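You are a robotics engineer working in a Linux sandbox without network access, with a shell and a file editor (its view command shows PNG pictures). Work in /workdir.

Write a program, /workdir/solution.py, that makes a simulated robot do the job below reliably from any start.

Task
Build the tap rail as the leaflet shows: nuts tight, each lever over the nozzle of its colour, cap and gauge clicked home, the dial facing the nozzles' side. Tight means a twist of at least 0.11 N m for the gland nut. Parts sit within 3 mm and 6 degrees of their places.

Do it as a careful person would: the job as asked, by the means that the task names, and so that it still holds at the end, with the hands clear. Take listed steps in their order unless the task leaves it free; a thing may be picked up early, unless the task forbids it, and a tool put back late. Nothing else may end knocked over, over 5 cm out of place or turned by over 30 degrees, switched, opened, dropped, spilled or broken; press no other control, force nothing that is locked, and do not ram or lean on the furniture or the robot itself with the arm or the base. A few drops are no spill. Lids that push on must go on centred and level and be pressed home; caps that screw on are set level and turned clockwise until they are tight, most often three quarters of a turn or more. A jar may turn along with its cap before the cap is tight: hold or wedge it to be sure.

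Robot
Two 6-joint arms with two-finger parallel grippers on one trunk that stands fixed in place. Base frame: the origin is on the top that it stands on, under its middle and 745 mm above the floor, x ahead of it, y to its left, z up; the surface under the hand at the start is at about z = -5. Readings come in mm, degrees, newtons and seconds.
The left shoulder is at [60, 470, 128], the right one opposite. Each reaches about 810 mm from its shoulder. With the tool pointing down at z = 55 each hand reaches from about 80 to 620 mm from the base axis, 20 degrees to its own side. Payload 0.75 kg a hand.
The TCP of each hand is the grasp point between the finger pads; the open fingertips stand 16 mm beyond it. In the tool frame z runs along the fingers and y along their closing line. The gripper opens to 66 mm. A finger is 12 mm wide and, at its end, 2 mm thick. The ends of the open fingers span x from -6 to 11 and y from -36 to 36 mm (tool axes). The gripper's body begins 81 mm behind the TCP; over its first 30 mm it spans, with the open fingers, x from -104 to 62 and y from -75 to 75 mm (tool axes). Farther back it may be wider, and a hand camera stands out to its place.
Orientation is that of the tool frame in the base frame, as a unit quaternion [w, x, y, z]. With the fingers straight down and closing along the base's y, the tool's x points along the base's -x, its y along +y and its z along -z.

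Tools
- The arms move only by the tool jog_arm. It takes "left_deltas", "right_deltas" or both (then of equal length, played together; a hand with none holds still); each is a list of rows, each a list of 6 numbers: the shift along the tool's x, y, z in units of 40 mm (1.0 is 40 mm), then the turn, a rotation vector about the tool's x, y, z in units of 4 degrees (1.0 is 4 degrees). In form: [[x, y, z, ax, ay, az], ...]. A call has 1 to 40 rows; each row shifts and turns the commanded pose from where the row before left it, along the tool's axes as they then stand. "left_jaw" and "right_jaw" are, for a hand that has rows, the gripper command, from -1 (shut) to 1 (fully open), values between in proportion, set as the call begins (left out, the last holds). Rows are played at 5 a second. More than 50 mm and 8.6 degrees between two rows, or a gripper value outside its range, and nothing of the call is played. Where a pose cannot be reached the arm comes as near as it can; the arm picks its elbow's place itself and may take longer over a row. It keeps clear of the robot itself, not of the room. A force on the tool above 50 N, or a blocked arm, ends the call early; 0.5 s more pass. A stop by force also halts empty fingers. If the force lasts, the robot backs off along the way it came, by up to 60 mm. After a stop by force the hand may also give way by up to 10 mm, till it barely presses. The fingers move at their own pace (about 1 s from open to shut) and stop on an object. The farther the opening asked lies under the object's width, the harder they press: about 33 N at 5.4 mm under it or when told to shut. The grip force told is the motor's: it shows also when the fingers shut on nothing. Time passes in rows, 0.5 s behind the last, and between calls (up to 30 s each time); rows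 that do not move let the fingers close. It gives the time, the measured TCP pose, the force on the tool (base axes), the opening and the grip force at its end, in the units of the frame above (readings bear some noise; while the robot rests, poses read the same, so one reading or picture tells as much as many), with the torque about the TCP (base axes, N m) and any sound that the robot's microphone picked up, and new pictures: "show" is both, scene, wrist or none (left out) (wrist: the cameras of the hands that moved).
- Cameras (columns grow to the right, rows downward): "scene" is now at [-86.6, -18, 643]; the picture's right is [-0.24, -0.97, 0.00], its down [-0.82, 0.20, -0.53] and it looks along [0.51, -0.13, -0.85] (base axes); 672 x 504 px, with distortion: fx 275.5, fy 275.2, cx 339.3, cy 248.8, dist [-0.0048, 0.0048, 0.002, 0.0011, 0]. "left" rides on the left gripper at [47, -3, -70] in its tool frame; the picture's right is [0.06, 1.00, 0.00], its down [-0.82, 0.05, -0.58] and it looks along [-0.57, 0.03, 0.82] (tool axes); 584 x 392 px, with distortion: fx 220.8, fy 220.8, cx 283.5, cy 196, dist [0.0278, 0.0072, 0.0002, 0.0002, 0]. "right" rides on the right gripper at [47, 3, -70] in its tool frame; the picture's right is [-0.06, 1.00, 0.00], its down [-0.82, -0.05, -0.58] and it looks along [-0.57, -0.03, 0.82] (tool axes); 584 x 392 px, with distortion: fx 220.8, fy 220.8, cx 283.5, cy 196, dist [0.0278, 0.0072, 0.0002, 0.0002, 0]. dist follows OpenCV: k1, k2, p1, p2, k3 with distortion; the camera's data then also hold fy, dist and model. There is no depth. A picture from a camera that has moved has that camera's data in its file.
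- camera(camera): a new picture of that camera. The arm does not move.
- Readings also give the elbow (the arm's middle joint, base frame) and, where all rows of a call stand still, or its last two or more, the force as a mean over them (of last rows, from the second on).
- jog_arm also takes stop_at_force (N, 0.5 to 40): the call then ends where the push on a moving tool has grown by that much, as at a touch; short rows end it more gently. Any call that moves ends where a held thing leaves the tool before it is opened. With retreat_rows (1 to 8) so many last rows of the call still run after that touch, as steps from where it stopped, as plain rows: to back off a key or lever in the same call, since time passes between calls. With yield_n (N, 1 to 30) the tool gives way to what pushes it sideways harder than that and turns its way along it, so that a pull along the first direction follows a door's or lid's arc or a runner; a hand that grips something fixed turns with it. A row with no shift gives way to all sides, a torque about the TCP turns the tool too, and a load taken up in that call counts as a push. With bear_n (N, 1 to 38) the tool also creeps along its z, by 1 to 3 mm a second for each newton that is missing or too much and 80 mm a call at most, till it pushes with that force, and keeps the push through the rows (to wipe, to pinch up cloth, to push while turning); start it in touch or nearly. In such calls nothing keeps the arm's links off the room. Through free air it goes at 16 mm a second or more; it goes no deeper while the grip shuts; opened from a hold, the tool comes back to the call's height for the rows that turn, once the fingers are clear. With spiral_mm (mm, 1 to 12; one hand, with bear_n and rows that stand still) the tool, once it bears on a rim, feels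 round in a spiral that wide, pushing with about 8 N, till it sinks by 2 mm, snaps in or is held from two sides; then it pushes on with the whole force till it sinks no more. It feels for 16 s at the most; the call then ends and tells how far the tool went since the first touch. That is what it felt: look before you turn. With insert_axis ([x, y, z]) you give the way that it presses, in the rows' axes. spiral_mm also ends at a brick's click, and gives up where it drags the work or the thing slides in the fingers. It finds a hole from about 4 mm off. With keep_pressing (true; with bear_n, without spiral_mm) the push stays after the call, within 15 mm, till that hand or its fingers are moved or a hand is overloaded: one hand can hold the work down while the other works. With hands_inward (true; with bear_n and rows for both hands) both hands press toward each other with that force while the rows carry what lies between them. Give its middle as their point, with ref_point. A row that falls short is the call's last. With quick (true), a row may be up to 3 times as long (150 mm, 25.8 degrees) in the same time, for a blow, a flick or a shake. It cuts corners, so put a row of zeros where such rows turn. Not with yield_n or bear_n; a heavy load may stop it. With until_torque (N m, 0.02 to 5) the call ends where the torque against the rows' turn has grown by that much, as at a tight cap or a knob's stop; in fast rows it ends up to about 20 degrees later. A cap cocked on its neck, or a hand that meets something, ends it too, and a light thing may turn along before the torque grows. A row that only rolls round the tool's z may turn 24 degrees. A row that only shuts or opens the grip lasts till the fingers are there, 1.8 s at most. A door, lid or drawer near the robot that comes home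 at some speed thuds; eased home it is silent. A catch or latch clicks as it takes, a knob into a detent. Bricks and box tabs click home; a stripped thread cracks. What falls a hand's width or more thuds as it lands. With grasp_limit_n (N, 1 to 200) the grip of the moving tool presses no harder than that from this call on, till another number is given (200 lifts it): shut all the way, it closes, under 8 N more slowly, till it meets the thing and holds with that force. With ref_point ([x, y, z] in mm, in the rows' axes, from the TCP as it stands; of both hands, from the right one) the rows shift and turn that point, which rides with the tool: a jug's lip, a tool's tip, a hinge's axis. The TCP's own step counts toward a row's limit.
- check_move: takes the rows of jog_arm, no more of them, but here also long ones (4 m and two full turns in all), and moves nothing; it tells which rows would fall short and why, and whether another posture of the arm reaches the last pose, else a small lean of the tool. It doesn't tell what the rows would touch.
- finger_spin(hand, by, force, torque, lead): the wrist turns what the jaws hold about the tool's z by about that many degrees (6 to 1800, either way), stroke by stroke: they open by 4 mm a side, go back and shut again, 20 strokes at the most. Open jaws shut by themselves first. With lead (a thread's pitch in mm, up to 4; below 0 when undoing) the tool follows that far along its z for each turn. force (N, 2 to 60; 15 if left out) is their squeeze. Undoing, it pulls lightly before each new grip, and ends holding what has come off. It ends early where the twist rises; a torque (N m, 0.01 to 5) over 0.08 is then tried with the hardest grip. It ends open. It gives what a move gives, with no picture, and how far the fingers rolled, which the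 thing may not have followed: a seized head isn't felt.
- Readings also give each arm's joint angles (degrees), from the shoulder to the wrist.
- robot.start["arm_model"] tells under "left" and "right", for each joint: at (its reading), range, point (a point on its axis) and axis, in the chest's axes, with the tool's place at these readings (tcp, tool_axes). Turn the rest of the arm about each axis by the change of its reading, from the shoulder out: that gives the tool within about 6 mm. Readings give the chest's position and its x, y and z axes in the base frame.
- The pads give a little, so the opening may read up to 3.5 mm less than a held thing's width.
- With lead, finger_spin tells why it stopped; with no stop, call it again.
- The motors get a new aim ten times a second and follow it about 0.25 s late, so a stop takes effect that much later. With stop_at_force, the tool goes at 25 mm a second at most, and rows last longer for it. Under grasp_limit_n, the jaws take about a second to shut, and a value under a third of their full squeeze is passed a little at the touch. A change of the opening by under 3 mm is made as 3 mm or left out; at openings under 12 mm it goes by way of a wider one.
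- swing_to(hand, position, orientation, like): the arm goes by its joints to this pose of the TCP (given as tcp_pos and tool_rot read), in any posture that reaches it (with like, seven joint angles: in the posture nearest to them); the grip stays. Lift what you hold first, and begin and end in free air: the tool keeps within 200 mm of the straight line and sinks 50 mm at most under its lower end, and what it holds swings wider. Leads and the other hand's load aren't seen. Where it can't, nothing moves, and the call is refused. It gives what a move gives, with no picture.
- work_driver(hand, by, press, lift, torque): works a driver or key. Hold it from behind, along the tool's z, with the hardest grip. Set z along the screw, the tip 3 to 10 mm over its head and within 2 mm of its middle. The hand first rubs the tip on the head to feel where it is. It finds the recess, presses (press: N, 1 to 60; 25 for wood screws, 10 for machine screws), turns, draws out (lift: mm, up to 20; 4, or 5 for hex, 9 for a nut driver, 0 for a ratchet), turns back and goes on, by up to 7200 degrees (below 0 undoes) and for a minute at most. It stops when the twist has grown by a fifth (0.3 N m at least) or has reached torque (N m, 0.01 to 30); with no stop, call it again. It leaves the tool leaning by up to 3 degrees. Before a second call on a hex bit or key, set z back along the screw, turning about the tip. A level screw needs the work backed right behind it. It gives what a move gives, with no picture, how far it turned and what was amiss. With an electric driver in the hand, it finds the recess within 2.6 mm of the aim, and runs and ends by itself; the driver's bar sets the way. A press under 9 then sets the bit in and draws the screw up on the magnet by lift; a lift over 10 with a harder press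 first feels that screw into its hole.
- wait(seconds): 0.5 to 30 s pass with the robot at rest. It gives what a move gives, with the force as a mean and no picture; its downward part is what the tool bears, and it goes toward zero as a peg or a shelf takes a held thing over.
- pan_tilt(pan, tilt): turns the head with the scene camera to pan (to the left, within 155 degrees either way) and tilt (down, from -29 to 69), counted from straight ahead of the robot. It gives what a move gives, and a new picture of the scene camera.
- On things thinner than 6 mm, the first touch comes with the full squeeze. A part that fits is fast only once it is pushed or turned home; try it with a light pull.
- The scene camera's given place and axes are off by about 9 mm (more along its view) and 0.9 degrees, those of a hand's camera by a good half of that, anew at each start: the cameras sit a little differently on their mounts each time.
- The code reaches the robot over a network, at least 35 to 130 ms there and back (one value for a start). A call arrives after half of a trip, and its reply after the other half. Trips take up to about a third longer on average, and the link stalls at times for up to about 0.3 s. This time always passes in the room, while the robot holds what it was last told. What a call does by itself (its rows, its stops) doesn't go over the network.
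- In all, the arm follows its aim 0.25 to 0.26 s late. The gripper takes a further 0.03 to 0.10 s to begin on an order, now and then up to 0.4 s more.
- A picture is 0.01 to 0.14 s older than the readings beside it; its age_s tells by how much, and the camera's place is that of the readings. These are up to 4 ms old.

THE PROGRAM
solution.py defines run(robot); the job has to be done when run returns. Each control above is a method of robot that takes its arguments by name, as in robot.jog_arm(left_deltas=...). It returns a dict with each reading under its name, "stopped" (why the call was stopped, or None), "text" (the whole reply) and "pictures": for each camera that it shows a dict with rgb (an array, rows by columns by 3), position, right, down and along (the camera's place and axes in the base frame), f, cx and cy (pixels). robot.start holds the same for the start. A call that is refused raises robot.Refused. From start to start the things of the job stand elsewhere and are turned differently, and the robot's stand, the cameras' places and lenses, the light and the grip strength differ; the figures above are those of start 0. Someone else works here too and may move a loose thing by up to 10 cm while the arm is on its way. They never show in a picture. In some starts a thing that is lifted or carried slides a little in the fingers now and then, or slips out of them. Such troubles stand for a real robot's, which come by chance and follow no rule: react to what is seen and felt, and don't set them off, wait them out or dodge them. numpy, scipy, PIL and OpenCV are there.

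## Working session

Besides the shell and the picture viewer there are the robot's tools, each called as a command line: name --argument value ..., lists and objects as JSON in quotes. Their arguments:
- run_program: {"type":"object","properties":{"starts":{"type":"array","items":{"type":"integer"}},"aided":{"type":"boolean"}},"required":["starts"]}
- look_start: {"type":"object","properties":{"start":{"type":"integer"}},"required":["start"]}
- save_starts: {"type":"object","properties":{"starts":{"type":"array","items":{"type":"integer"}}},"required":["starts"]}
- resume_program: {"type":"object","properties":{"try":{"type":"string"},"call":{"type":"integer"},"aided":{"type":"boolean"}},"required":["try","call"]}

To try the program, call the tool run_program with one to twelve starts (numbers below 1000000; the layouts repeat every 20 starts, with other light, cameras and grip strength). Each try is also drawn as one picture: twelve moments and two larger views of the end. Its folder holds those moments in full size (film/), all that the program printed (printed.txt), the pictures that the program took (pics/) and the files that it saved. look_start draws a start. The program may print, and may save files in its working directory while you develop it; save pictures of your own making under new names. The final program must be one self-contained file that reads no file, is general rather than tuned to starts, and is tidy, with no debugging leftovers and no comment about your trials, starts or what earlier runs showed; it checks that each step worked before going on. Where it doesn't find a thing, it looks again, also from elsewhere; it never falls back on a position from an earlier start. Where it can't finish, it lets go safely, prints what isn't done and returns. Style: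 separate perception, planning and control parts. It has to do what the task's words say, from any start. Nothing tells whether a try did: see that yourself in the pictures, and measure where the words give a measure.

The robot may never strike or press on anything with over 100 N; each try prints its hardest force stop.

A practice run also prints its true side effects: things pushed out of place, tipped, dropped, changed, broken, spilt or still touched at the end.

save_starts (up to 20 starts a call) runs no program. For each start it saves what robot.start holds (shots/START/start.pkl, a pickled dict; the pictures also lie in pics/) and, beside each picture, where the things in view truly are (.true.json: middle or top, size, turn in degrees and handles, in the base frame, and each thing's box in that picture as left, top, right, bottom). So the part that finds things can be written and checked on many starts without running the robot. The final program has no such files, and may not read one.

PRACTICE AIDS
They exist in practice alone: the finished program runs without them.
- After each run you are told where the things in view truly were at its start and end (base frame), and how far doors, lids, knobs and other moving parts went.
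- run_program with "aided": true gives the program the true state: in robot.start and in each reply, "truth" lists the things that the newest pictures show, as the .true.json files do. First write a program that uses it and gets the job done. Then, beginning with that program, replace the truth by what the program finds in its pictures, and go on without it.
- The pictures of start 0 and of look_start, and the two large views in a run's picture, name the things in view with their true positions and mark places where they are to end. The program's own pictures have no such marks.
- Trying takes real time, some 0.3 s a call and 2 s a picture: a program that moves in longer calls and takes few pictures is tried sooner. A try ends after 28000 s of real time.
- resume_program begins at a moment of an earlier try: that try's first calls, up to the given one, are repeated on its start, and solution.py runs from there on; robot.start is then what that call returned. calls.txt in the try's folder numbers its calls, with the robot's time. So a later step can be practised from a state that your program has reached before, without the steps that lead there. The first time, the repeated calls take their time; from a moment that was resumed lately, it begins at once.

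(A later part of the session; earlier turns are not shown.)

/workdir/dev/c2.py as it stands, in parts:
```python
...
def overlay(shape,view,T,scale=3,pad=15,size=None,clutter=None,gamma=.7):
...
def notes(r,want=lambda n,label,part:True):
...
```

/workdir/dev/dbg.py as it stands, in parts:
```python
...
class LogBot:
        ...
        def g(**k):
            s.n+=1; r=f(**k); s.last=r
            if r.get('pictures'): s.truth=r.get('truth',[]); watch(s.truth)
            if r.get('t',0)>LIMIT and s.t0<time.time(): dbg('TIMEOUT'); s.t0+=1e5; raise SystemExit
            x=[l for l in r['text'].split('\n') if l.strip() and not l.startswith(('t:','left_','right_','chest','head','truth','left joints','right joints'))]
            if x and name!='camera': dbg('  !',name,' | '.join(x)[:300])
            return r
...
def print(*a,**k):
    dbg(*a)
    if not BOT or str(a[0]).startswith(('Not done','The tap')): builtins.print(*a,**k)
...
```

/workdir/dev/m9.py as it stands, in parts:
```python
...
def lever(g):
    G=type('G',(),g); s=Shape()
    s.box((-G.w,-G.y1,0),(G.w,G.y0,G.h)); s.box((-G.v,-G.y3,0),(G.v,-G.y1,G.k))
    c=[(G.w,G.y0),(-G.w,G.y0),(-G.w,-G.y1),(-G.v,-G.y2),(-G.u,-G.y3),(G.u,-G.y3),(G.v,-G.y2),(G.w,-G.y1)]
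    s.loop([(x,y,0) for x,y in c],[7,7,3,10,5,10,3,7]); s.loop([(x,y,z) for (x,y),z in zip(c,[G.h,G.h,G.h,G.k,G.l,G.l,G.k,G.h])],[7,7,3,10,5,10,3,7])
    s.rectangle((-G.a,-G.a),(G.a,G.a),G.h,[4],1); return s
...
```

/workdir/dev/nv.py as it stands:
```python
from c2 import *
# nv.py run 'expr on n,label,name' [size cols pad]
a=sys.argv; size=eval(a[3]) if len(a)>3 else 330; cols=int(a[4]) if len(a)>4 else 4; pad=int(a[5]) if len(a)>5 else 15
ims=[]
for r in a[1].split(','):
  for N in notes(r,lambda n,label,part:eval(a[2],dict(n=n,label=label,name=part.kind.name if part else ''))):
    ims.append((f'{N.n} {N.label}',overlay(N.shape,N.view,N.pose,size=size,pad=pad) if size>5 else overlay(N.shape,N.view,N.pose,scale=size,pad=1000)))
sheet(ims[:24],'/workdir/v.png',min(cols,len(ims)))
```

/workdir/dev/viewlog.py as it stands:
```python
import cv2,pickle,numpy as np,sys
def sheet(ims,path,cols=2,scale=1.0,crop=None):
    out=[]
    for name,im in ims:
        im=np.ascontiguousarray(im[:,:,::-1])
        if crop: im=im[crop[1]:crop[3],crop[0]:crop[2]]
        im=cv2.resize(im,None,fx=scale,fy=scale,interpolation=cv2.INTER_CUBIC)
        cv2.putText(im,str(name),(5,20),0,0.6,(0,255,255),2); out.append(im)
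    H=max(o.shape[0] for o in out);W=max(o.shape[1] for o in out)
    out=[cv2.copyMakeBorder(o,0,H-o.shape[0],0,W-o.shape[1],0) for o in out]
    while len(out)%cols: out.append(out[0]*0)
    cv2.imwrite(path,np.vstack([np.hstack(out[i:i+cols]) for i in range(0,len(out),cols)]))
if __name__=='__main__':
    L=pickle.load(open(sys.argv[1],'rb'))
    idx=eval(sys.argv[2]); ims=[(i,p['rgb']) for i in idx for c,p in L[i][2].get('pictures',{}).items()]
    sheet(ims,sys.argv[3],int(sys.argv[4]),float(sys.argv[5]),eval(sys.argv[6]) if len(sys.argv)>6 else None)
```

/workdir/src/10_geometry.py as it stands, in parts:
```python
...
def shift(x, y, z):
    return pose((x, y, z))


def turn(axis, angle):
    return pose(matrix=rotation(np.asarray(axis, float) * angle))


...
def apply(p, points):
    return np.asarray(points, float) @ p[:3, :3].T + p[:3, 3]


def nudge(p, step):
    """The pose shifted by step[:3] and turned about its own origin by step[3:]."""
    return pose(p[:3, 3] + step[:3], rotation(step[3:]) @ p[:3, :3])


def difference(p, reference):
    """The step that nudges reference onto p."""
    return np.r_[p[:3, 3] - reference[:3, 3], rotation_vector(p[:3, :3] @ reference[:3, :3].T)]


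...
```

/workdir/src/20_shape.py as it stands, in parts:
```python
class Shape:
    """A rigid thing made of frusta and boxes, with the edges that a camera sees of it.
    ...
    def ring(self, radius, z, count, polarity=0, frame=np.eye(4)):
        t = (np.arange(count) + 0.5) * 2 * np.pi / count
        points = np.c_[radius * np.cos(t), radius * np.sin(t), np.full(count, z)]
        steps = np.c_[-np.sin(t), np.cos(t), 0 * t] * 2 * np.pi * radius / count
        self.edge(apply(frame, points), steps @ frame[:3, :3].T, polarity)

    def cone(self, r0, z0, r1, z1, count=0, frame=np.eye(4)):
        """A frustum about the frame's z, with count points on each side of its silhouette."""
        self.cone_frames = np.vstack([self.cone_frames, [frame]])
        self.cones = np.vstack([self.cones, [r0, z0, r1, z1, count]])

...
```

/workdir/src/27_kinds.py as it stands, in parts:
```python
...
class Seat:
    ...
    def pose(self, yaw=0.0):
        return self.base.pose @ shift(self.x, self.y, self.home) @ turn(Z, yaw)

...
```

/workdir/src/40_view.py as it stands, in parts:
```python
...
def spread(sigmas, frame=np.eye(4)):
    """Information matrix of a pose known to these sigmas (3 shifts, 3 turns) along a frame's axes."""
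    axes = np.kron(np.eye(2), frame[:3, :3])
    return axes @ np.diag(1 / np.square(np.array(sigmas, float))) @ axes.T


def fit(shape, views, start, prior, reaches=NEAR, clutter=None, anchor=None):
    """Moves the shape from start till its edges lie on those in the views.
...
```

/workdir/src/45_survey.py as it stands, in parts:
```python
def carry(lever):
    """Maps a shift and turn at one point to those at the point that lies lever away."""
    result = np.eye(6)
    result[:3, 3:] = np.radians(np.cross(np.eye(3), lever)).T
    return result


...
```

```bash
cd /workdir && cat src/80_crew.py; cat dev/c2.py
```

```text
class Crew:
    """Both arms at one bench: one works while the other keeps out of its way."""

    def __init__(self, robot):
        self.link = Link(robot)
        self.arms = {side: Arm(self.link, side) for side in ("left", "right")}
        self.bench, self.busy = None, None

    @staticmethod
    def parking(sign):
        return pose((255, -405 * sign, 280), DOWN)

    def nearest_arms(self, point):
        return sorted(self.arms.values(), key=lambda arm: distance(arm.linkage.shoulder, point))

    def handiest_arms(self, point):
        """Both arms, the one at work first if the point is well within its reach."""
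        return sorted(self.nearest_arms(point),
                      key=lambda arm: arm is not self.busy or distance(arm.linkage.shoulder, point) > 560)

    def obstacles(self, arm, without=None):
        """What the arm must keep clear of: the robot, the other arm's parked hand and the things on the bench."""
        obstacles = keep_out_shape()
        obstacles.box((-130, -85, -260), (70, 85, 20), self.parking(-arm.linkage.sign))
        if self.bench is not None:
            obstacles.add(self.bench.obstacles(without))
            for part in self.bench.lost:
                obstacles.add(part.shape, part.pose)
        return obstacles

    def space(self, arm, opening):
        load = np.zeros((0, 3)) if arm.load is None else apply(arm.load.grasp, arm.load.shape.points[::3])
        return Space(arm.linkage, self.obstacles(arm, arm.load), opening, load)

    def planner(self, part):
        return Planner(part.kind, self.bench, {side: self.obstacles(arm, part) for side, arm in self.arms.items()})

    def travel(self, arm, tool, opening=None, **options):
        """Takes the tool to this pose by a free way, after the other arm has made room."""
        if self.busy not in (None, arm):
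            self.park(self.busy)
        if arm is not self.busy or arm.rows_played > 80:
            with contextlib.suppress(Setback):
                arm.take_over()
        self.busy, arm.trim = arm, np.zeros(6)
        path = self.space(arm, max(arm.opening, opening or 0)).route(arm.goal, arm.linkage.joints(tool))
        if path is None:
            raise NoWay(f"no free way for the {arm.side} arm")
        return arm.follow(path, opening=opening, **options)

    def park(self, arm):
        self.travel(arm, self.parking(arm.linkage.sign))
        self.busy = None

    def look_from(self, arm, tool, opening=None):
        return arm.view(self.travel(arm, tool, opening, rest=1, show="wrist"))


class Lookout:
    """Moves the cameras about to calibrate the arms and to find the things on the bench."""

    def __init__(self, crew):
        self.crew, self.survey = crew, Survey(arm.calibration for arm in crew.arms.values())

    @property
    def bench(self):
        return self.crew.bench

    def choose_view(self, arm, target, wishes, least_slant=0.0):
        """The first of the wished (wrist roll, distance, outward lean, sideways lean) that the arm can take."""
        space, outward = self.crew.space(arm, FULL_OPENING), unit((target - arm.linkage.shoulder) * [1, 1, 0])
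        for roll, away, out, side in wishes:
            lean = side * outward + out * np.cross(outward, Z)
            tool = viewpoint(arm.calibration.mount, target, heading(outward) - roll, away, lean[:2])
            joints, slant = arm.linkage.joints(tool), angle_between((tool @ arm.calibration.mount)[:3, 3] - target, Z)
            if slant >= least_slant and arm.linkage.margin(joints) > 0 and space.gap(joints) > 22:
                return tool
        return None

    def views_from(self, arm, tools):
        """The views from those of the poses that the arm can get to."""
        views = []
        for tool in tools:
            if tool is not None:
                with contextlib.suppress(NoWay):
                    views.append(self.crew.look_from(arm, tool, None if arm.load else FULL_OPENING))
        return views

    def look_with_head(self):
        for pan, tilt in (0, 58), (10, 52), (-10, 52), (0, 64):
            reply = self.crew.link.call("pan_tilt", pan=pan, tilt=tilt)
            self.crew.bench = first_look(View(reply["pictures"]["scene"]))
            if self.bench is not None:
                return
        raise Setback("the rail and the parts boards are not in view")

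    def calibrate_mount(self, arm):
        for opening in (44, FULL_OPENING):
            view = View(arm.grip(opening, show="wrist")["pictures"][arm.side], arm.calibration.mount)
            found = find_fingers(view, arm.opening)
            if found.support > 0.7:
                self.survey.add(arm.calibration, None, None, view, found)

    def sight(self, arm, landmark, view, reach, headings=(-3, 0, 3)):
        """Fits a landmark in a view and lets the survey learn from it."""
        view = view.seen_from(arm.calibration.camera(view.joints))
        found = find_near(landmark.shape, view, landmark.pose, reach, headings)
        if found.support < 0.55 or found.length < 500:
            return False
        if landmark not in self.survey.landmarks:
            landmark.pose = landmark.guess = level(found.pose, self.bench.table)
        self.survey.add(arm.calibration, view.joints, landmark, view, found)
        return True

    def calibrate(self, arm):
        """Views of the rail from many postures, which show how the joints' readings are off."""
        rail, views = self.bench.rail, []
        self.calibrate_mount(arm)
        postures = [(90, 240, 0, 0), (150, 190, 10, 18), (40, 190, 25, 0), (0, 180, 8, -18),
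                    (-50, 170, 0, 0), (-100, 200, 25, 12), (-150, 170, 5, -8), (-80, 150, 0, 0)]
        for roll, away, out, side in postures:
            wishes = [(roll, away + farther, out + more, side) for more in range(0, 41, 5) for farther in (0, 30)]
            for view in self.views_from(arm, [self.choose_view(arm, apply(rail.pose, (0, 0, BAR_TOP)), wishes)]):
                headings = (-3, 0, 3) if rail in self.survey.landmarks else (-4, 0, 4, 176, 180, 184)
                if self.sight(arm, rail, view, 12 if len(views) >= 3 else 42, headings):
                    views.append(view)
        dbg("calibrated", arm.side, len(views), arm.calibration.values)
        if len(views) < 4:
            raise Setback(f"the {arm.side} hand's camera doesn't find the rail")
        known = Shape().add(RAIL, rail.pose)
        return [anchored(view.seen_from(arm.calibration.camera(view.joints)), known) for view in views]

    def scan(self, arm, middle, half_size):
        """Views that between them show each spot of a square of the table twice, as far as the arm can."""
        obstacles, spots = self.bench.obstacles(), middle + grid(half_size, half_size, 30)
        spots = spots[obstacles.clearance(spots + 60 * Z) > 0]
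        sights = []
        for target, roll in itertools.product(middle + grid(half_size, half_size, 70), (-90, 0, 90)):
            tool = self.choose_view(arm, target, [(roll, 270, out, 0) for out in (0, 12, -12, 24)])
            if tool is not None:
                view = arm.last_view.seen_from(tool @ arm.calibration.mount)
                clear = np.all([view.shows(view.project(spots + 25 * way)) for way in (X, -X, Y, -Y)], axis=0)
                sights.append((tool, view.sharpness(spots) * clear * ~obstacles.hides(spots, view.eye)))
        need, chosen = np.full(len(spots), 1.6), []
        while sights:
            tool, shown = sights.pop(np.argmax([np.minimum(need, shown).sum() for _, shown in sights]))
            if np.minimum(need, shown).mean() < 0.04:
                break
            need = (need - shown).clip(0)
            chosen.append(tool)
        return self.views_from(arm, sorted(chosen, key=lambda tool: arm.linkage.joints(tool)[5]))

    def survey_board(self, arm):
        """Finds the arm's parts board and the leaflet exactly, and the parts on and around the board."""
        board, leaflet = self.bench.boards[arm.side], self.bench.leaflet
        views = self.scan(arm, apply(board.pose, BOARD_TOP * Z), 200)
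        prior, guess = spread([15, 15, 0.1, 0.1, 0.1, 3]), level(board.pose, self.bench.table)
        starts = [likely_places(board.shape, views, [guess @ yaw], grid(24, 24, 4), 1, slack=4)[0] for yaw in yaws(90)]
        fits = [fit(board.shape, views, start, prior, WIDE[2:]) for start in starts]
        self.bench.move(board, max(fits, key=lambda found: found.support).pose)
        seen = sum(self.sight(arm, board, view, 6, [0]) for view in views)
        views = [view.seen_from(arm.calibration.camera(view.joints)) for view in views]
        found = fit(leaflet.shape, views, level(leaflet.pose, self.bench.table), prior, (20, 16) + WIDE)
        self.bench.move(leaflet, found.pose)
        dbg("board", arm.side, [found.support for found in fits], seen, "of", len(views), "leaflet", found.support)
        self.gather(views)

    def examine(self, spot, views, kinds=tuple(KIT), looks=1):
        """Takes some close looks at a spot, and notes the part that is there, if any."""
        known = self.bench.obstacles()
        for look in range(looks):
            for arm in self.crew.handiest_arms(spot):
                roll = np.clip(arm.goal[5], -100, 100) - look * math.copysign(100, arm.goal[5])
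                wishes = [(roll + other, away, out, 0) for away in (155, 185, 215) for out in (0, 15, -15, 30)
                          for other in (0, 40, -40, 80, -80, 180)]
                taken = self.views_from(arm, [self.choose_view(arm, spot + 25 * Z, wishes)])
                if taken:
                    views = views + [anchored(taken[0], known)]
                    break
        found = identify(kinds, views, spot, known)
        if found is None:
            return None
        part = Part(found.kind, self.bench.face_up(found.pose) if found.kind in LEVERS else found.pose)
        self.bench.note(part)
        dbg_part("found", part, views[-1], found)
        return part

    def gather(self, views):
        """Forgets the loose parts that the views show to be gone, and examines whatever else they show."""
        known = self.bench.obstacles()
        views = [anchored(view, known) for view in views]
        for part in [part for part in self.bench.parts if part.seat is None]:
            near = [view for view in best_views(views, part.middle, 3) if view.sharpness(part.middle[None]) > 0.9]
            if len(near) > 1:
                found = Scene(near, self.bench.obstacles(part), part.middle).refine(part.kind, [part.pose])
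                if found.quality < 0.3:
                    dbg("gone", part.kind.name, found.quality)
                    self.bench.forget(part)
        traces, failures = Traces(views, self.bench), 0
        while failures < 2:
            spot, amount = traces.strongest()
            if amount < (12 if self.bench.missing() else 45):
                break
            part = self.examine(spot, views)
            if part is None:
                failures += amount < 45
            else:
                traces.explain(part)

    def close_views(self, point):
        """Slanting views of a point from one side after the other, taken as they are asked for."""
        arm = self.crew.handiest_arms(point)[0]
        for roll, side in (np.clip(arm.goal[5], -90, 90), 0), (0, 22), (-90, -18), (90, 0):
            wishes = [(roll, away, out, side) for away in (135, 165, 200) for out in (15, -15, 30, 0, 40)]
            yield from self.views_from(arm, [self.choose_view(arm, point, wishes, least_slant=24)])

    def find_landmarks(self):
        """Finds the rail and the boards anew, in case they have been moved."""
        for landmark in [self.bench.rail, *self.bench.boards.values()]:
            middle, shape, fits = landmark.pose[:3, 3], self.bench.assembly(landmark), []
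            arm = self.crew.nearest_arms(middle)[0]
            for roll in 0, 90, -90:
                tool = self.choose_view(arm, middle, [(roll, 300, out, 0) for out in (0, 12, 24, 36)])
                for view in self.views_from(arm, [tool]):
                    fits += [find_near(shape, view, landmark.pose, 6, [0]),
                             find_near(shape, view, landmark.pose, 110, range(-30, 31, 5))]
                if any(found.support > 0.6 for found in fits):
                    break
            fits = [found for found in fits if found.support > 0.45 and found.length > 400]
            dbg("landmark", [(found.support, difference(found.pose, landmark.pose)) for found in fits])
            if fits:
                self.bench.move(landmark, max(fits, key=lambda found: found.support).pose)

    def _searches(self, kind):
        """Looks where a part was last seen, then where it may hide, then everywhere; pauses after each look."""
        last_seen = [part.middle for part in self.bench.lost if part.kind is kind][-1:]
        views = [view for spot in last_seen for view in self.comb(spot, 130)]
        yield
        if last_seen:
            self.find_landmarks()
        for spot in self.bench.hiding_places():
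            if all(distance(spot[:2], other[:2]) < 130 for other in last_seen):
                yield self.examine(spot, views, [kind], 2)
        middles = [thing.pose[:3, 3] for thing in [*self.bench.boards.values(), self.bench.rail]]
        for spot in last_seen + middles:
            yield self.comb(spot, 280)

    def comb(self, point, half_size):
        spot = np.r_[point[:2], self.bench.table + BOARD_TOP]
        views = self.scan(self.crew.nearest_arms(spot)[0], spot, half_size)
        self.gather(views)
        return views

    def search(self, kind):
        """Looks for one more part of a kind; tells whether it was found."""
        count = len(self.bench.spare(kind))
        found = any(len(self.bench.spare(kind)) > count for _ in self._searches(kind))
        self.bench.lost = [part for part in self.bench.lost if part.kind is not kind and part.kind in self.bench.missing()]
        return found
import sys,pickle,json,time,glob,os
sys.path.insert(0,'/workdir/dev')
for _f in sorted(glob.glob('/workdir/src/*.py')): exec(compile(open(_f).read(),_f,'exec'))
exec(compile(open('/workdir/dev/dbg.py').read(),'/workdir/dev/dbg.py','exec'))
from viewlog import sheet
np.set_printoptions(suppress=True,linewidth=200,precision=2)
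def toolpose(r,h):
    q=r[h+'_tool_rot']; return pose(r[h+'_tcp_pos'],Rotation.from_quat([*q[1:],q[0]]).as_matrix())
def overlay(shape,view,T,scale=3,pad=15,size=None,clutter=None,gamma=.7):
    e=match_edges(shape,T,view,2,clutter); uv=e.pixels
    if len(uv)==0: uv=view.project(T[:3,3])[None].clip(0,view.size-1)
    lo=np.maximum(uv.min(0)-pad,0).astype(int);hi=(uv.max(0)+pad).astype(int)
    if size:
        c=(lo+hi)//2; r=max(hi-lo)//2+1; lo=np.maximum(c-r,0);hi=lo+2*r; scale=size/(2*r)
    im=(255*(view.rgb[lo[1]:hi[1],lo[0]:hi[0]]/255.)**gamma).astype(np.uint8)
    im=cv2.resize(im,None,fx=scale,fy=scale,interpolation=cv2.INTER_CUBIC)
    for p,o,t in zip((uv-lo+.5)*scale-.5,e.offset,e.trust):
        cv2.circle(im,(int(p[0]*16),int(p[1]*16)),18,(0,255,0) if abs(o)<.7 and t>.4 else (255,0,255),-1,cv2.LINE_AA,4)
    return im
def dark_mask(view):
    g=cv2.GaussianBlur(view.rgb.max(2).astype(np.float32),(0,0),1.5)
    m=(g<40).astype(np.uint8); m[:135]=0; m[:, 235:335]=0
    m=cv2.morphologyEx(m,cv2.MORPH_OPEN,np.ones((9,9),np.uint8))
    n,l=cv2.connectedComponents(m); keep=set(l[-1][l[-1]>0])|set(l[200:,0][l[200:,0]>0])|set(l[200:,-1][l[200:,-1]>0])
    return cv2.dilate(np.isin(l,list(keep)).astype(np.uint8),np.ones((7,7),np.uint8))>0
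def geofit(make,g,free,obs,reaches=(4,3,3,2,2,2,1.5,1.5),sig=2.,quiet=False):
    """obs: list of dict(view,T,anchor,prior)"""
    g=dict(g); g0=dict(g)
    for reach in reaches:
        sh=make(g); H=np.zeros((len(free),)*2); b=np.zeros(len(free)); sh2=[make({**g,k:g[k]+.01}) for k in free]
        for o in obs:
            v=o['view']; f=fit(sh,[v],o['T'],o['prior'],(reach,reach),anchor=o['anchor']); T=o['T']=f.pose; o['s']=f.support
            e=match_edges(sh,T,v,reach); eye=apply(inverse(T),v.eye); P0=sh.outline(eye)[0]; w0=visible_outline(sh,T,v)[0]
            if len(w0)==0: continue
            idx=np.argmin(((apply(T,P0)[None]-w0[:,None])**2).sum(2),1)
            G=np.stack([(((s2.outline(eye)[0]-P0)[idx]@T[:3,:3].T)/.01*e.jacobian[:,:3]).sum(1) for s2 in sh2],1); J=e.jacobian
            w=e.trust*e.length/8/((.3*reach)**2+e.offset**2)
            A=J.T@(w[:,None]*J)+o['prior'];B=J.T@(w[:,None]*G)
            H+=G.T@(w[:,None]*G)-B.T@np.linalg.solve(A,B); b+=G.T@(w*e.offset)-B.T@np.linalg.solve(A,J.T@(w*e.offset)-o['prior']@difference(T,o['anchor']))
        H+=np.eye(len(free))/sig**2; b-=np.array([g[k]-g0[k] for k in free])/sig**2
        for k,x in zip(free,np.linalg.solve(H,b)): g[k]+=1.3*x
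    sd=np.sqrt(np.diag(np.linalg.inv(H)))
    if not quiet: print(' '.join(f'{k}={g[k]:.2f}({s:.1f})' for k,s in zip(free,sd)),'support',np.round([o['s'] for o in obs],2))
    return g
def plot(series,title='',size=(300,260),xr=None,yr=None):
    """series: (x,y,colour(s),style) style 'o','x','-'"""
    W,H=size; im=np.full((H,W,3),255,np.uint8); xs=np.concatenate([np.ravel(s[0]) for s in series]); ys=np.concatenate([np.ravel(s[1]) for s in series])
    x0,x1=xr or (xs.min(),xs.max()+1e-6); y0,y1=yr or (ys.min(),ys.max()+1e-6); P=lambda x,y:(int(35+(x-x0)/(x1-x0)*(W-45)),int(H-20-(y-y0)/(y1-y0)*(H-45)))
    for lo,hi,ax in((x0,x1,0),(y0,y1,1)):
        st=10**np.floor(np.log10((hi-lo)/2.5)); st*=[k for k in(1,2,5,10) if (hi-lo)/st/k<8][0]
        for t in np.arange(np.ceil(lo/st)*st,hi,st):
            a,b=(P(t,y0),P(t,y1)) if ax==0 else (P(x0,t),P(x1,t)); cv2.line(im,a,b,(215,)*3); cv2.putText(im,f'{round(t,3):g}',(a[0]-8,H-5) if ax==0 else (0,a[1]+4),0,.36,(0,0,0))
    for x,y,c,st in series:
        p=[P(a,b) for a,b in zip(x,y)]; cs=c if np.ndim(c)==2 else [c]*len(p)
        if st=='-': cv2.polylines(im,[np.array(p)],False,c,1,cv2.LINE_AA)
        else:
            for q,k in zip(p,cs): k=tuple(int(u) for u in k); cv2.circle(im,q,3,k,-1) if st=='o' else cv2.drawMarker(im,q,k,cv2.MARKER_TILTED_CROSS,7,1)
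    cv2.putText(im,title,(40,14),0,.45,(0,0,0)); return ('',im)

def rundir(r):
    a,b=str(r).split('_'); return f'/workdir/runs/{int(a):03d}_start{b}'
Note=collections.namedtuple('Note','run n label shape view pose old part')
def notes(r,want=lambda n,label,part:True):
    for f in sorted(glob.glob(rundir(r)+'/notes*.pkl')):
        N,P=load(f); V={}
        for n,label,shape,(k,vp),T,old,part in N:
            if not want(n,label,part): continue
            if k not in V:
                p=dict(P[k]); p['rgb']=cv2.imdecode(p['rgb'],1); V[k]=View(p,vp); V[k].covered=np.unpackbits(p['covered']).reshape(V[k].covered.shape)>0; V[k].closing_line=p.get('cl',np.zeros(4)); V[k].half_gap=p.get('hg',0)
            yield Note(r,n,label,shape,V[k].seen_from(vp),T,old,part)
```

```bash
cd /workdir/dev && python nv.py 36_121,36_123,36_124 '"gauge" in name and label in ("locate","found","inspect")' 300 6 12 && python - <<'E'
from c2 import *
for r in '36_121','36_123','36_124':
    print(r,[(N.n,N.label) for N in notes(r,lambda n,label,part:part and 'gauge' in part.kind.name)])
E
```

```text
36_121 [(28, 'found'), (668, 'locate'), (669, 'locate'), (674, 'in hand'), (676, 'in hand'), (677, 'in hand'), (689, 'inspect'), (690, 'locate'), (691, 'locate'), (696, 'in hand'), (698, 'in hand'), (699, 'in hand'), (705, 'in hand'), (715, 'in hand'), (722, 'in hand'), (728, 'in hand'), (734, 'in hand'), (743, 'in hand'), (753, 'in hand'), (762, 'in hand'), (771, 'in hand'), (780, 'in hand'), (787, 'in hand'), (796, 'in hand'), (805, 'in hand'), (811, 'in hand'), (820, 'in hand'), (830, 'in hand'), (837, 'locate'), (838, 'locate'), (839, 'locate'), (844, 'in hand'), (846, 'in hand'), (847, 'in hand'), (856, 'in hand'), (866, 'inspect'), (867, 'inspect'), (868, 'inspect'), (874, 'found'), (875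, 'locate'), (876, 'locate'), (884, 'in hand'), (886, 'in hand'), (893, 'locate'), (896, 'locate'), (897, 'locate'), (906, 'found'), (907, 'locate'), (908, 'locate'), (917, 'found'), (919, 'locate'), (920, 'locate'), (928, 'in hand'), (930, 'in hand'), (931, 'in hand'), (941, 'inspect'), (944, 'inspect'), (945, 'inspect'), (946, 'locate'), (947, 'locate'), (952, 'in hand'), (962, 'inspect'), (964, 'inspect'), (965, 'inspect'), (970, 'inspect'), (971, 'inspect'), (972, 'inspect')]
36_123 [(29, 'found'), (668, 'locate'), (669, 'locate'), (674, 'in hand'), (675, 'in hand'), (676, 'in hand'), (688, 'inspect'), (690, 'locate'), (691, 'locate'), (699, 'in hand'), (735, 'found'), (736, 'locate'), (737, 'locate'), (796, 'found'), (798, 'locate'), (799, 'locate'), (807, 'in hand'), (809, 'in hand'), (818, 'locate'), (819, 'locate'), (820, 'locate'), (825, 'in hand'), (827, 'in hand'), (828, 'in hand'), (838, 'in hand'), (850, 'inspect'), (852, 'locate'), (853, 'locate'), (858, 'in hand'), (859, 'in hand'), (860, 'in hand'), (868, 'inspect'), (872, 'inspect'), (873, 'inspect'), (874, 'locate'), (875, 'locate'), (880, 'in hand'), (890, 'inspect'), (891, 'inspect'), (892, 'inspect'), (898, 'inspect'), (899, 'inspect'), (900, 'inspect')]
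36_124 [(24, 'found'), (155, 'found'), (570, 'locate'), (571, 'locate'), (576, 'in hand'), (589, 'found'), (593, 'locate'), (594, 'locate'), (599, 'in hand'), (600, 'in hand'), (607, 'locate'), (610, 'locate'), (611, 'locate'), (621, 'found'), (622, 'locate'), (623, 'locate'), (628, 'in hand'), (630, 'in hand'), (631, 'in hand'), (643, 'inspect'), (645, 'inspect'), (646, 'inspect'), (647, 'locate'), (648, 'locate'), (654, 'in hand'), (660, 'inspect'), (661, 'inspect'), (663, 'inspect'), (754, 'inspect'), (755, 'inspect'), (756, 'inspect')]
```

View /workdir/v.png

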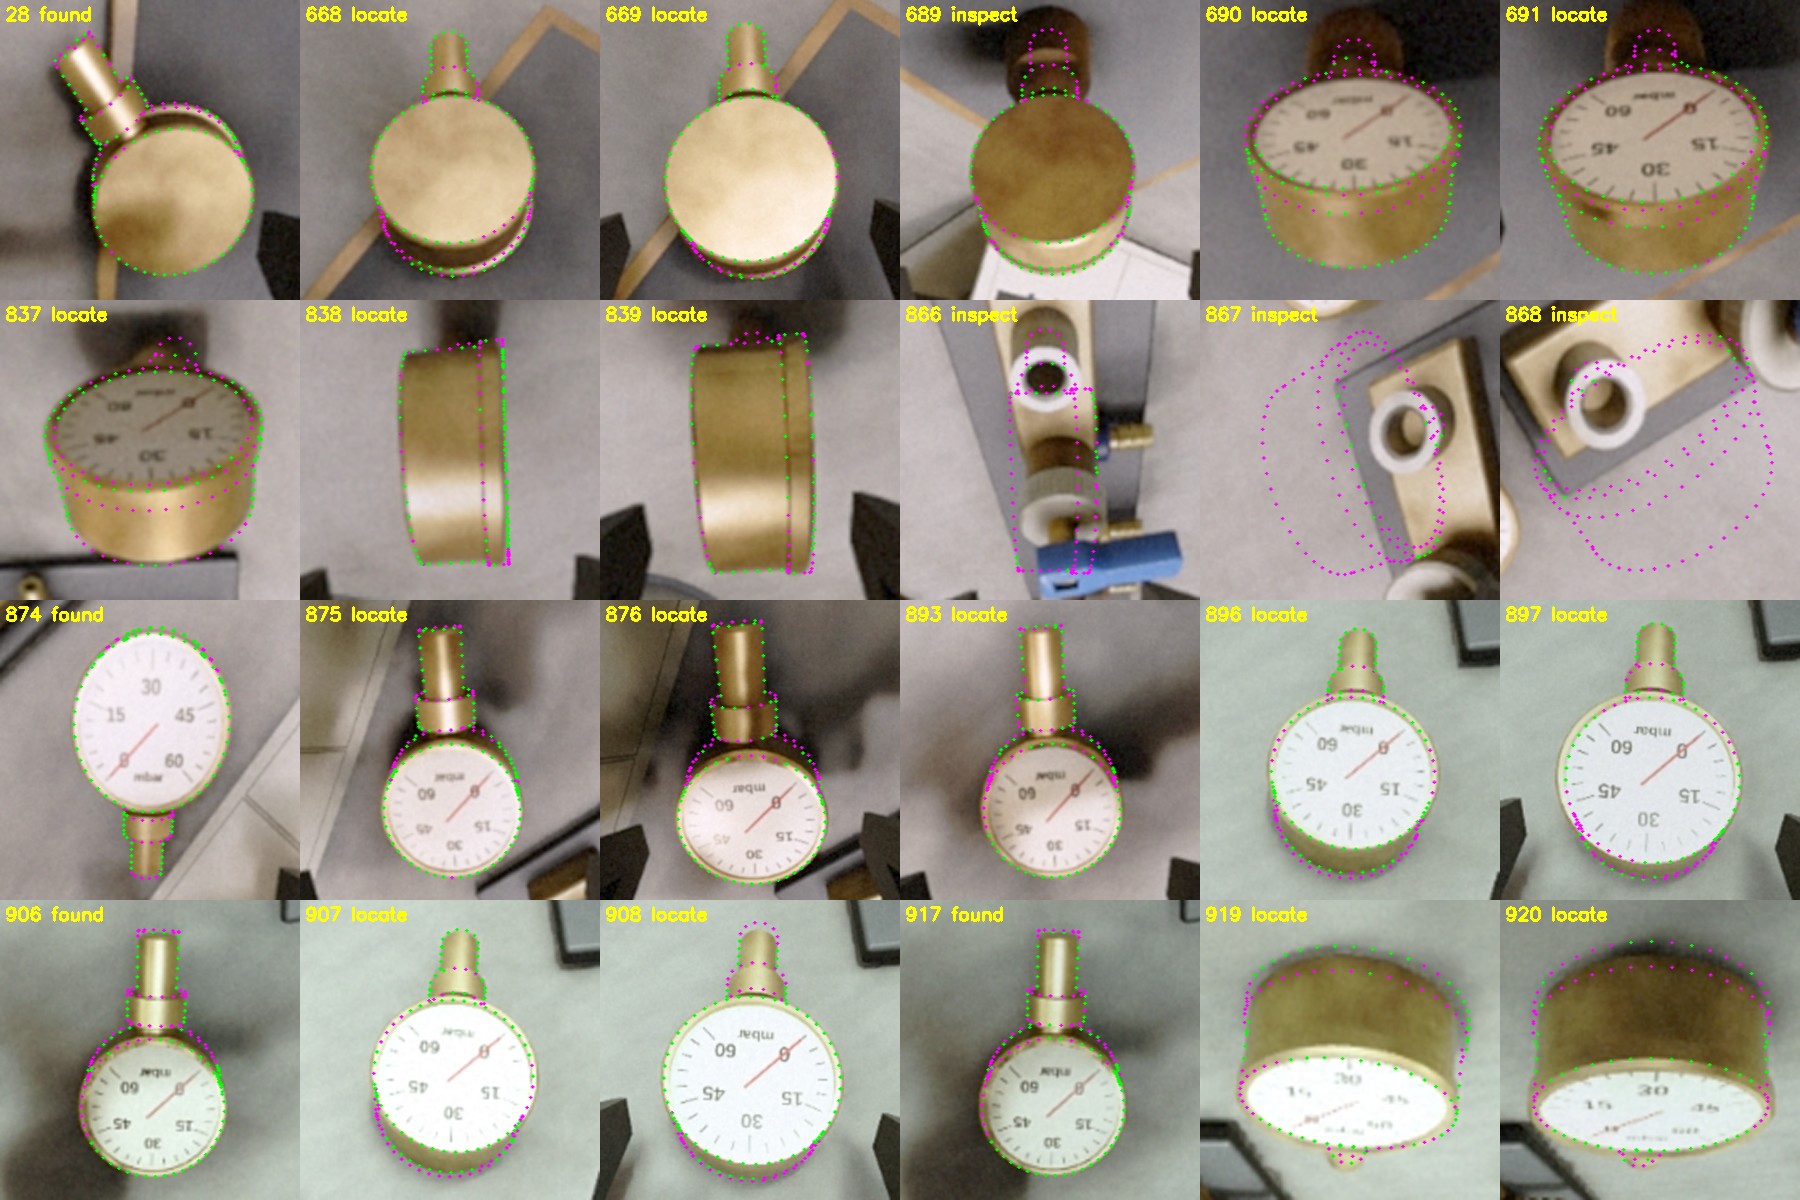

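```bash
cd /workdir/dev && python nv.py 36_121 '"gauge" in name and n in (696,698,699,705,743,830)' 600 3 14
```

```text
(no output)
```

View /workdir/v.png

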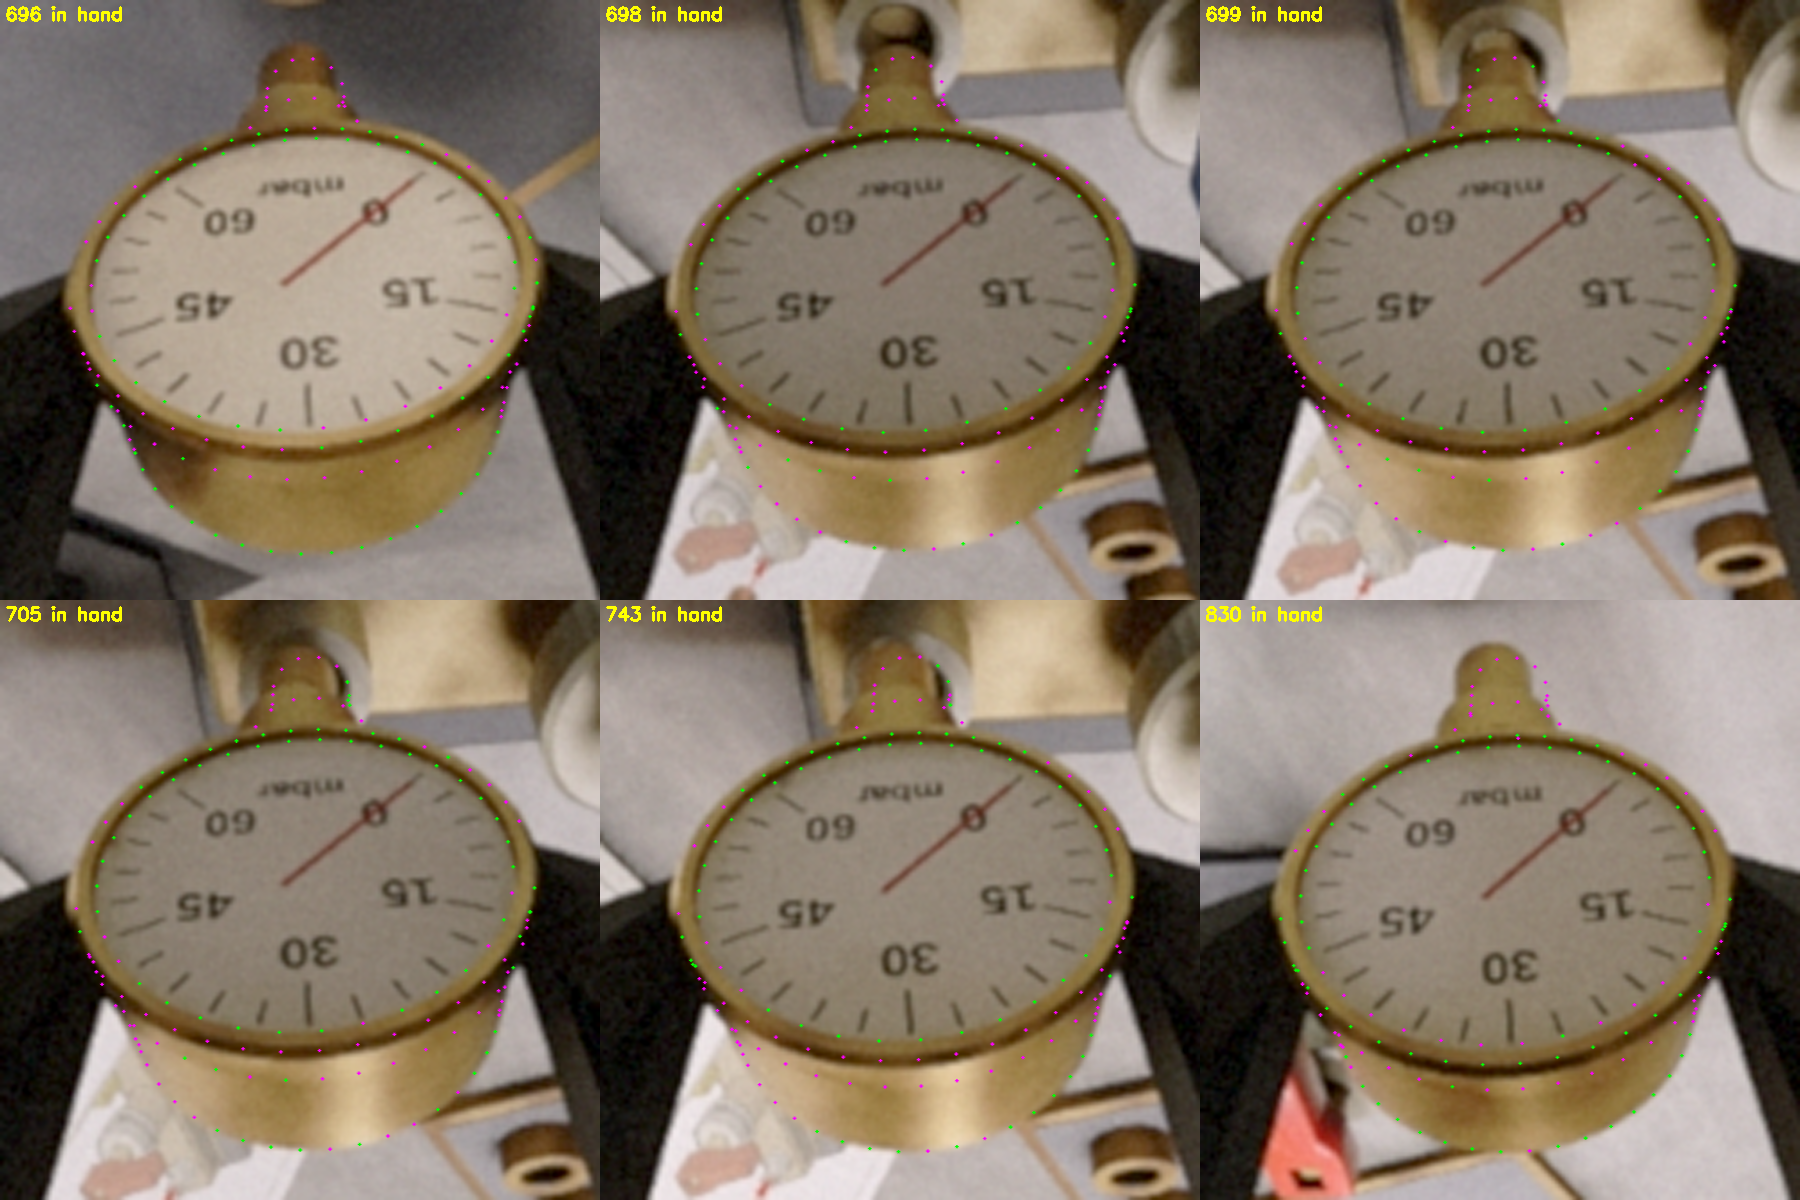

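```bash
cd /workdir/dev && ./S 36 121 689 716 | cut -c1-200 | head -50
```

```text
689 inspect pressure gauge q 0.90 264 [0.8 0.9 -0.6 0.5 -1.5 -0.3] yaw140 tilt1 T[1.6 -0.7 5.4] yaw139 tilt0
689 sits pressure gauge [-1.0 0.6 -0.7 0.1 1.5 -130.3]
689 MOVE pressure gauge [419.3 -350.5 53.2] right hold (0 0 51.50) tilts 19 20 open 64.50 to [381.8 -85.7 25.1] seat cost 1.85 cpu 184
690 locate pressure gauge q 0.60 160 [-1.8 -1.8 0.1 -1.3 0.6 -1.7] yaw138 tilt1 T[4.5 1.3 5.4] yaw139 tilt0
691 base s 0.60 665 [-0.1 0.7 -0.9 0.1 0.1 -0.1]
691 locate pressure gauge q 0.57 160 [-2.1 -2.1 -0.1 -1.1 0.5 -0.3] yaw139 tilt1 T[4.8 1.2 5.5] yaw139 tilt0
694 reached err [0.3 -0.6 0.2 -0.0 -0.2 -0.2] F [1.2 0.7 2.0] T -0.06 w 64.40 roll 156
696 in hand pressure gauge q 0.54 154 [-5.5 -0.5 1.6 0.4 -3.0 0.1] yaw139 tilt2 T[5.0 2.4 5.1] yaw139 tilt1
698 in hand pressure gauge q 0.48 113 [0.6 0.1 0.1 0.1 1.0 -0.2] yaw-18 tilt1 T[2.9 -3.2 6.6] yaw-19 tilt2
698 base s 0.61 1344 [0.1 -1.3 0.5 -0.3 0.1 0.1]
699 in hand pressure gauge q 0.48 110 [-0.1 0.3 0.0 -0.3 -0.1 0.1] yaw-19 tilt1 T[2.9 -3.2 5.8] yaw-20 tilt2
699 base s 0.63 1352 [-0.1 0.1 0.4 -0.4 0.1 -0.0]
704 hop 0 12.39
705 in hand pressure gauge q 0.50 124 [0.0 0.6 0.1 -0.7 0.1 0.2] yaw-20 tilt1 T[3.1 -3.1 6.3] yaw-20 tilt2
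705 base s 0.61 1374 [-0.0 0.3 0.6 -0.4 0.1 -0.1]
714 hop 1 12.06
715 in hand pressure gauge q 0.49 117 [1.4 0.4 -0.5 -0.3 2.0 0.4] yaw-19 tilt3 T[3.1 -3.2 6.3] yaw-20 tilt3
715 base s 0.60 1355 [-0.1 -0.3 0.3 -0.4 0.3 0.1]
```

```bash
cd /workdir/dev && cat > d1.py <<'E'
from c2 import *
def make(g,inner=True):
    s, body = Shape(), shift(0, 0, 51.5) @ turn(X, -90)
    s.cone(24, -6.3, 24, 10.4, 6, body)
    s.cone(25, g['zo'], 25, -6.3, 2, body)
    for radius, z, count in (25, g['zo'], 44), (25, -6.3, 44), (24, 10.4, 44):
        s.ring(radius, z, count, 0, body)
    if inner: s.ring(g['ri'],g['zi'],36,0,body)
    s.cone(6.05, 0, 6.05, 15.9, 6)
    s.cone(9.1, 15.9, 9.1, 24, 4)
    s.cone(5, 24, 5, 28)
    for radius, z, count in (6.05, 0, 12), (9.1, 15.9, 16), (9.1, 24, 16):
        s.ring(radius, z, count)
    return s
if __name__=='__main__':
  ims=[]
  sh=make(dict(zo=-10.5),False)
  for N in notes('36_121',lambda n,l,p:p and n in(690,691,696,698,705,830)):
    best=None
    if N.label=='in hand':
        pt=apply(N.pose,(0,0,51.5)); lever=carry(pt-N.pose[:3,3]); prior=lever.T@spread([3,1,3,1.5,4,1.5])@lever
        starts=[nudge(pose(pt),[x,0,z,0,a,0])@pose(-pt)@N.pose for x in(0,2,4,6) for z in(-4,-2,0) for a in(-4,0,4)]
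    else:
        prior=spread([2,2,1,1,1,2]); starts=[pose((x,y,0))@N.pose for x in(0,2,4) for y in(0,2,4)]
    f=max((fit(sh,[N.view],s,prior,(3,2.5,2,1.5,1.5)) for s in starts),key=lambda f:f.support)
    print(N.n,round(f.support,2),apply(f.pose,(0,0,51.5))-apply(N.pose,(0,0,51.5)),difference(f.pose,N.pose))
    ims.append((str(N.n),overlay(sh,N.view,f.pose,size=600,pad=10)))
  sheet(ims,'/workdir/v.png',3)
E
python d1.py
```

```text
690 0.57 [-1.19 -0.95 -1.03] [-2.03 -2.   -1.01 -1.17  0.87 -2.13]
691 0.6 [0.55 0.62 0.52] [0.25 0.84 0.52 0.24 0.35 1.1 ]
696 0.67 [ 0.6   0.16 -0.48] [-3.07 -0.57  0.48  0.84 -4.23 -0.02]
698 0.59 [ 2.14 -0.09 -1.46] [-1.04 -1.17 -0.56  1.33 -3.69  0.26]
705 0.6 [ 2.04 -0.08 -1.51] [-1.32  0.27 -0.55 -0.28 -3.88  0.45]
830 0.61 [ 0.41  0.01 -0.54] [-2.89 -0.97  0.54  0.92 -3.86 -0.7 ]
```

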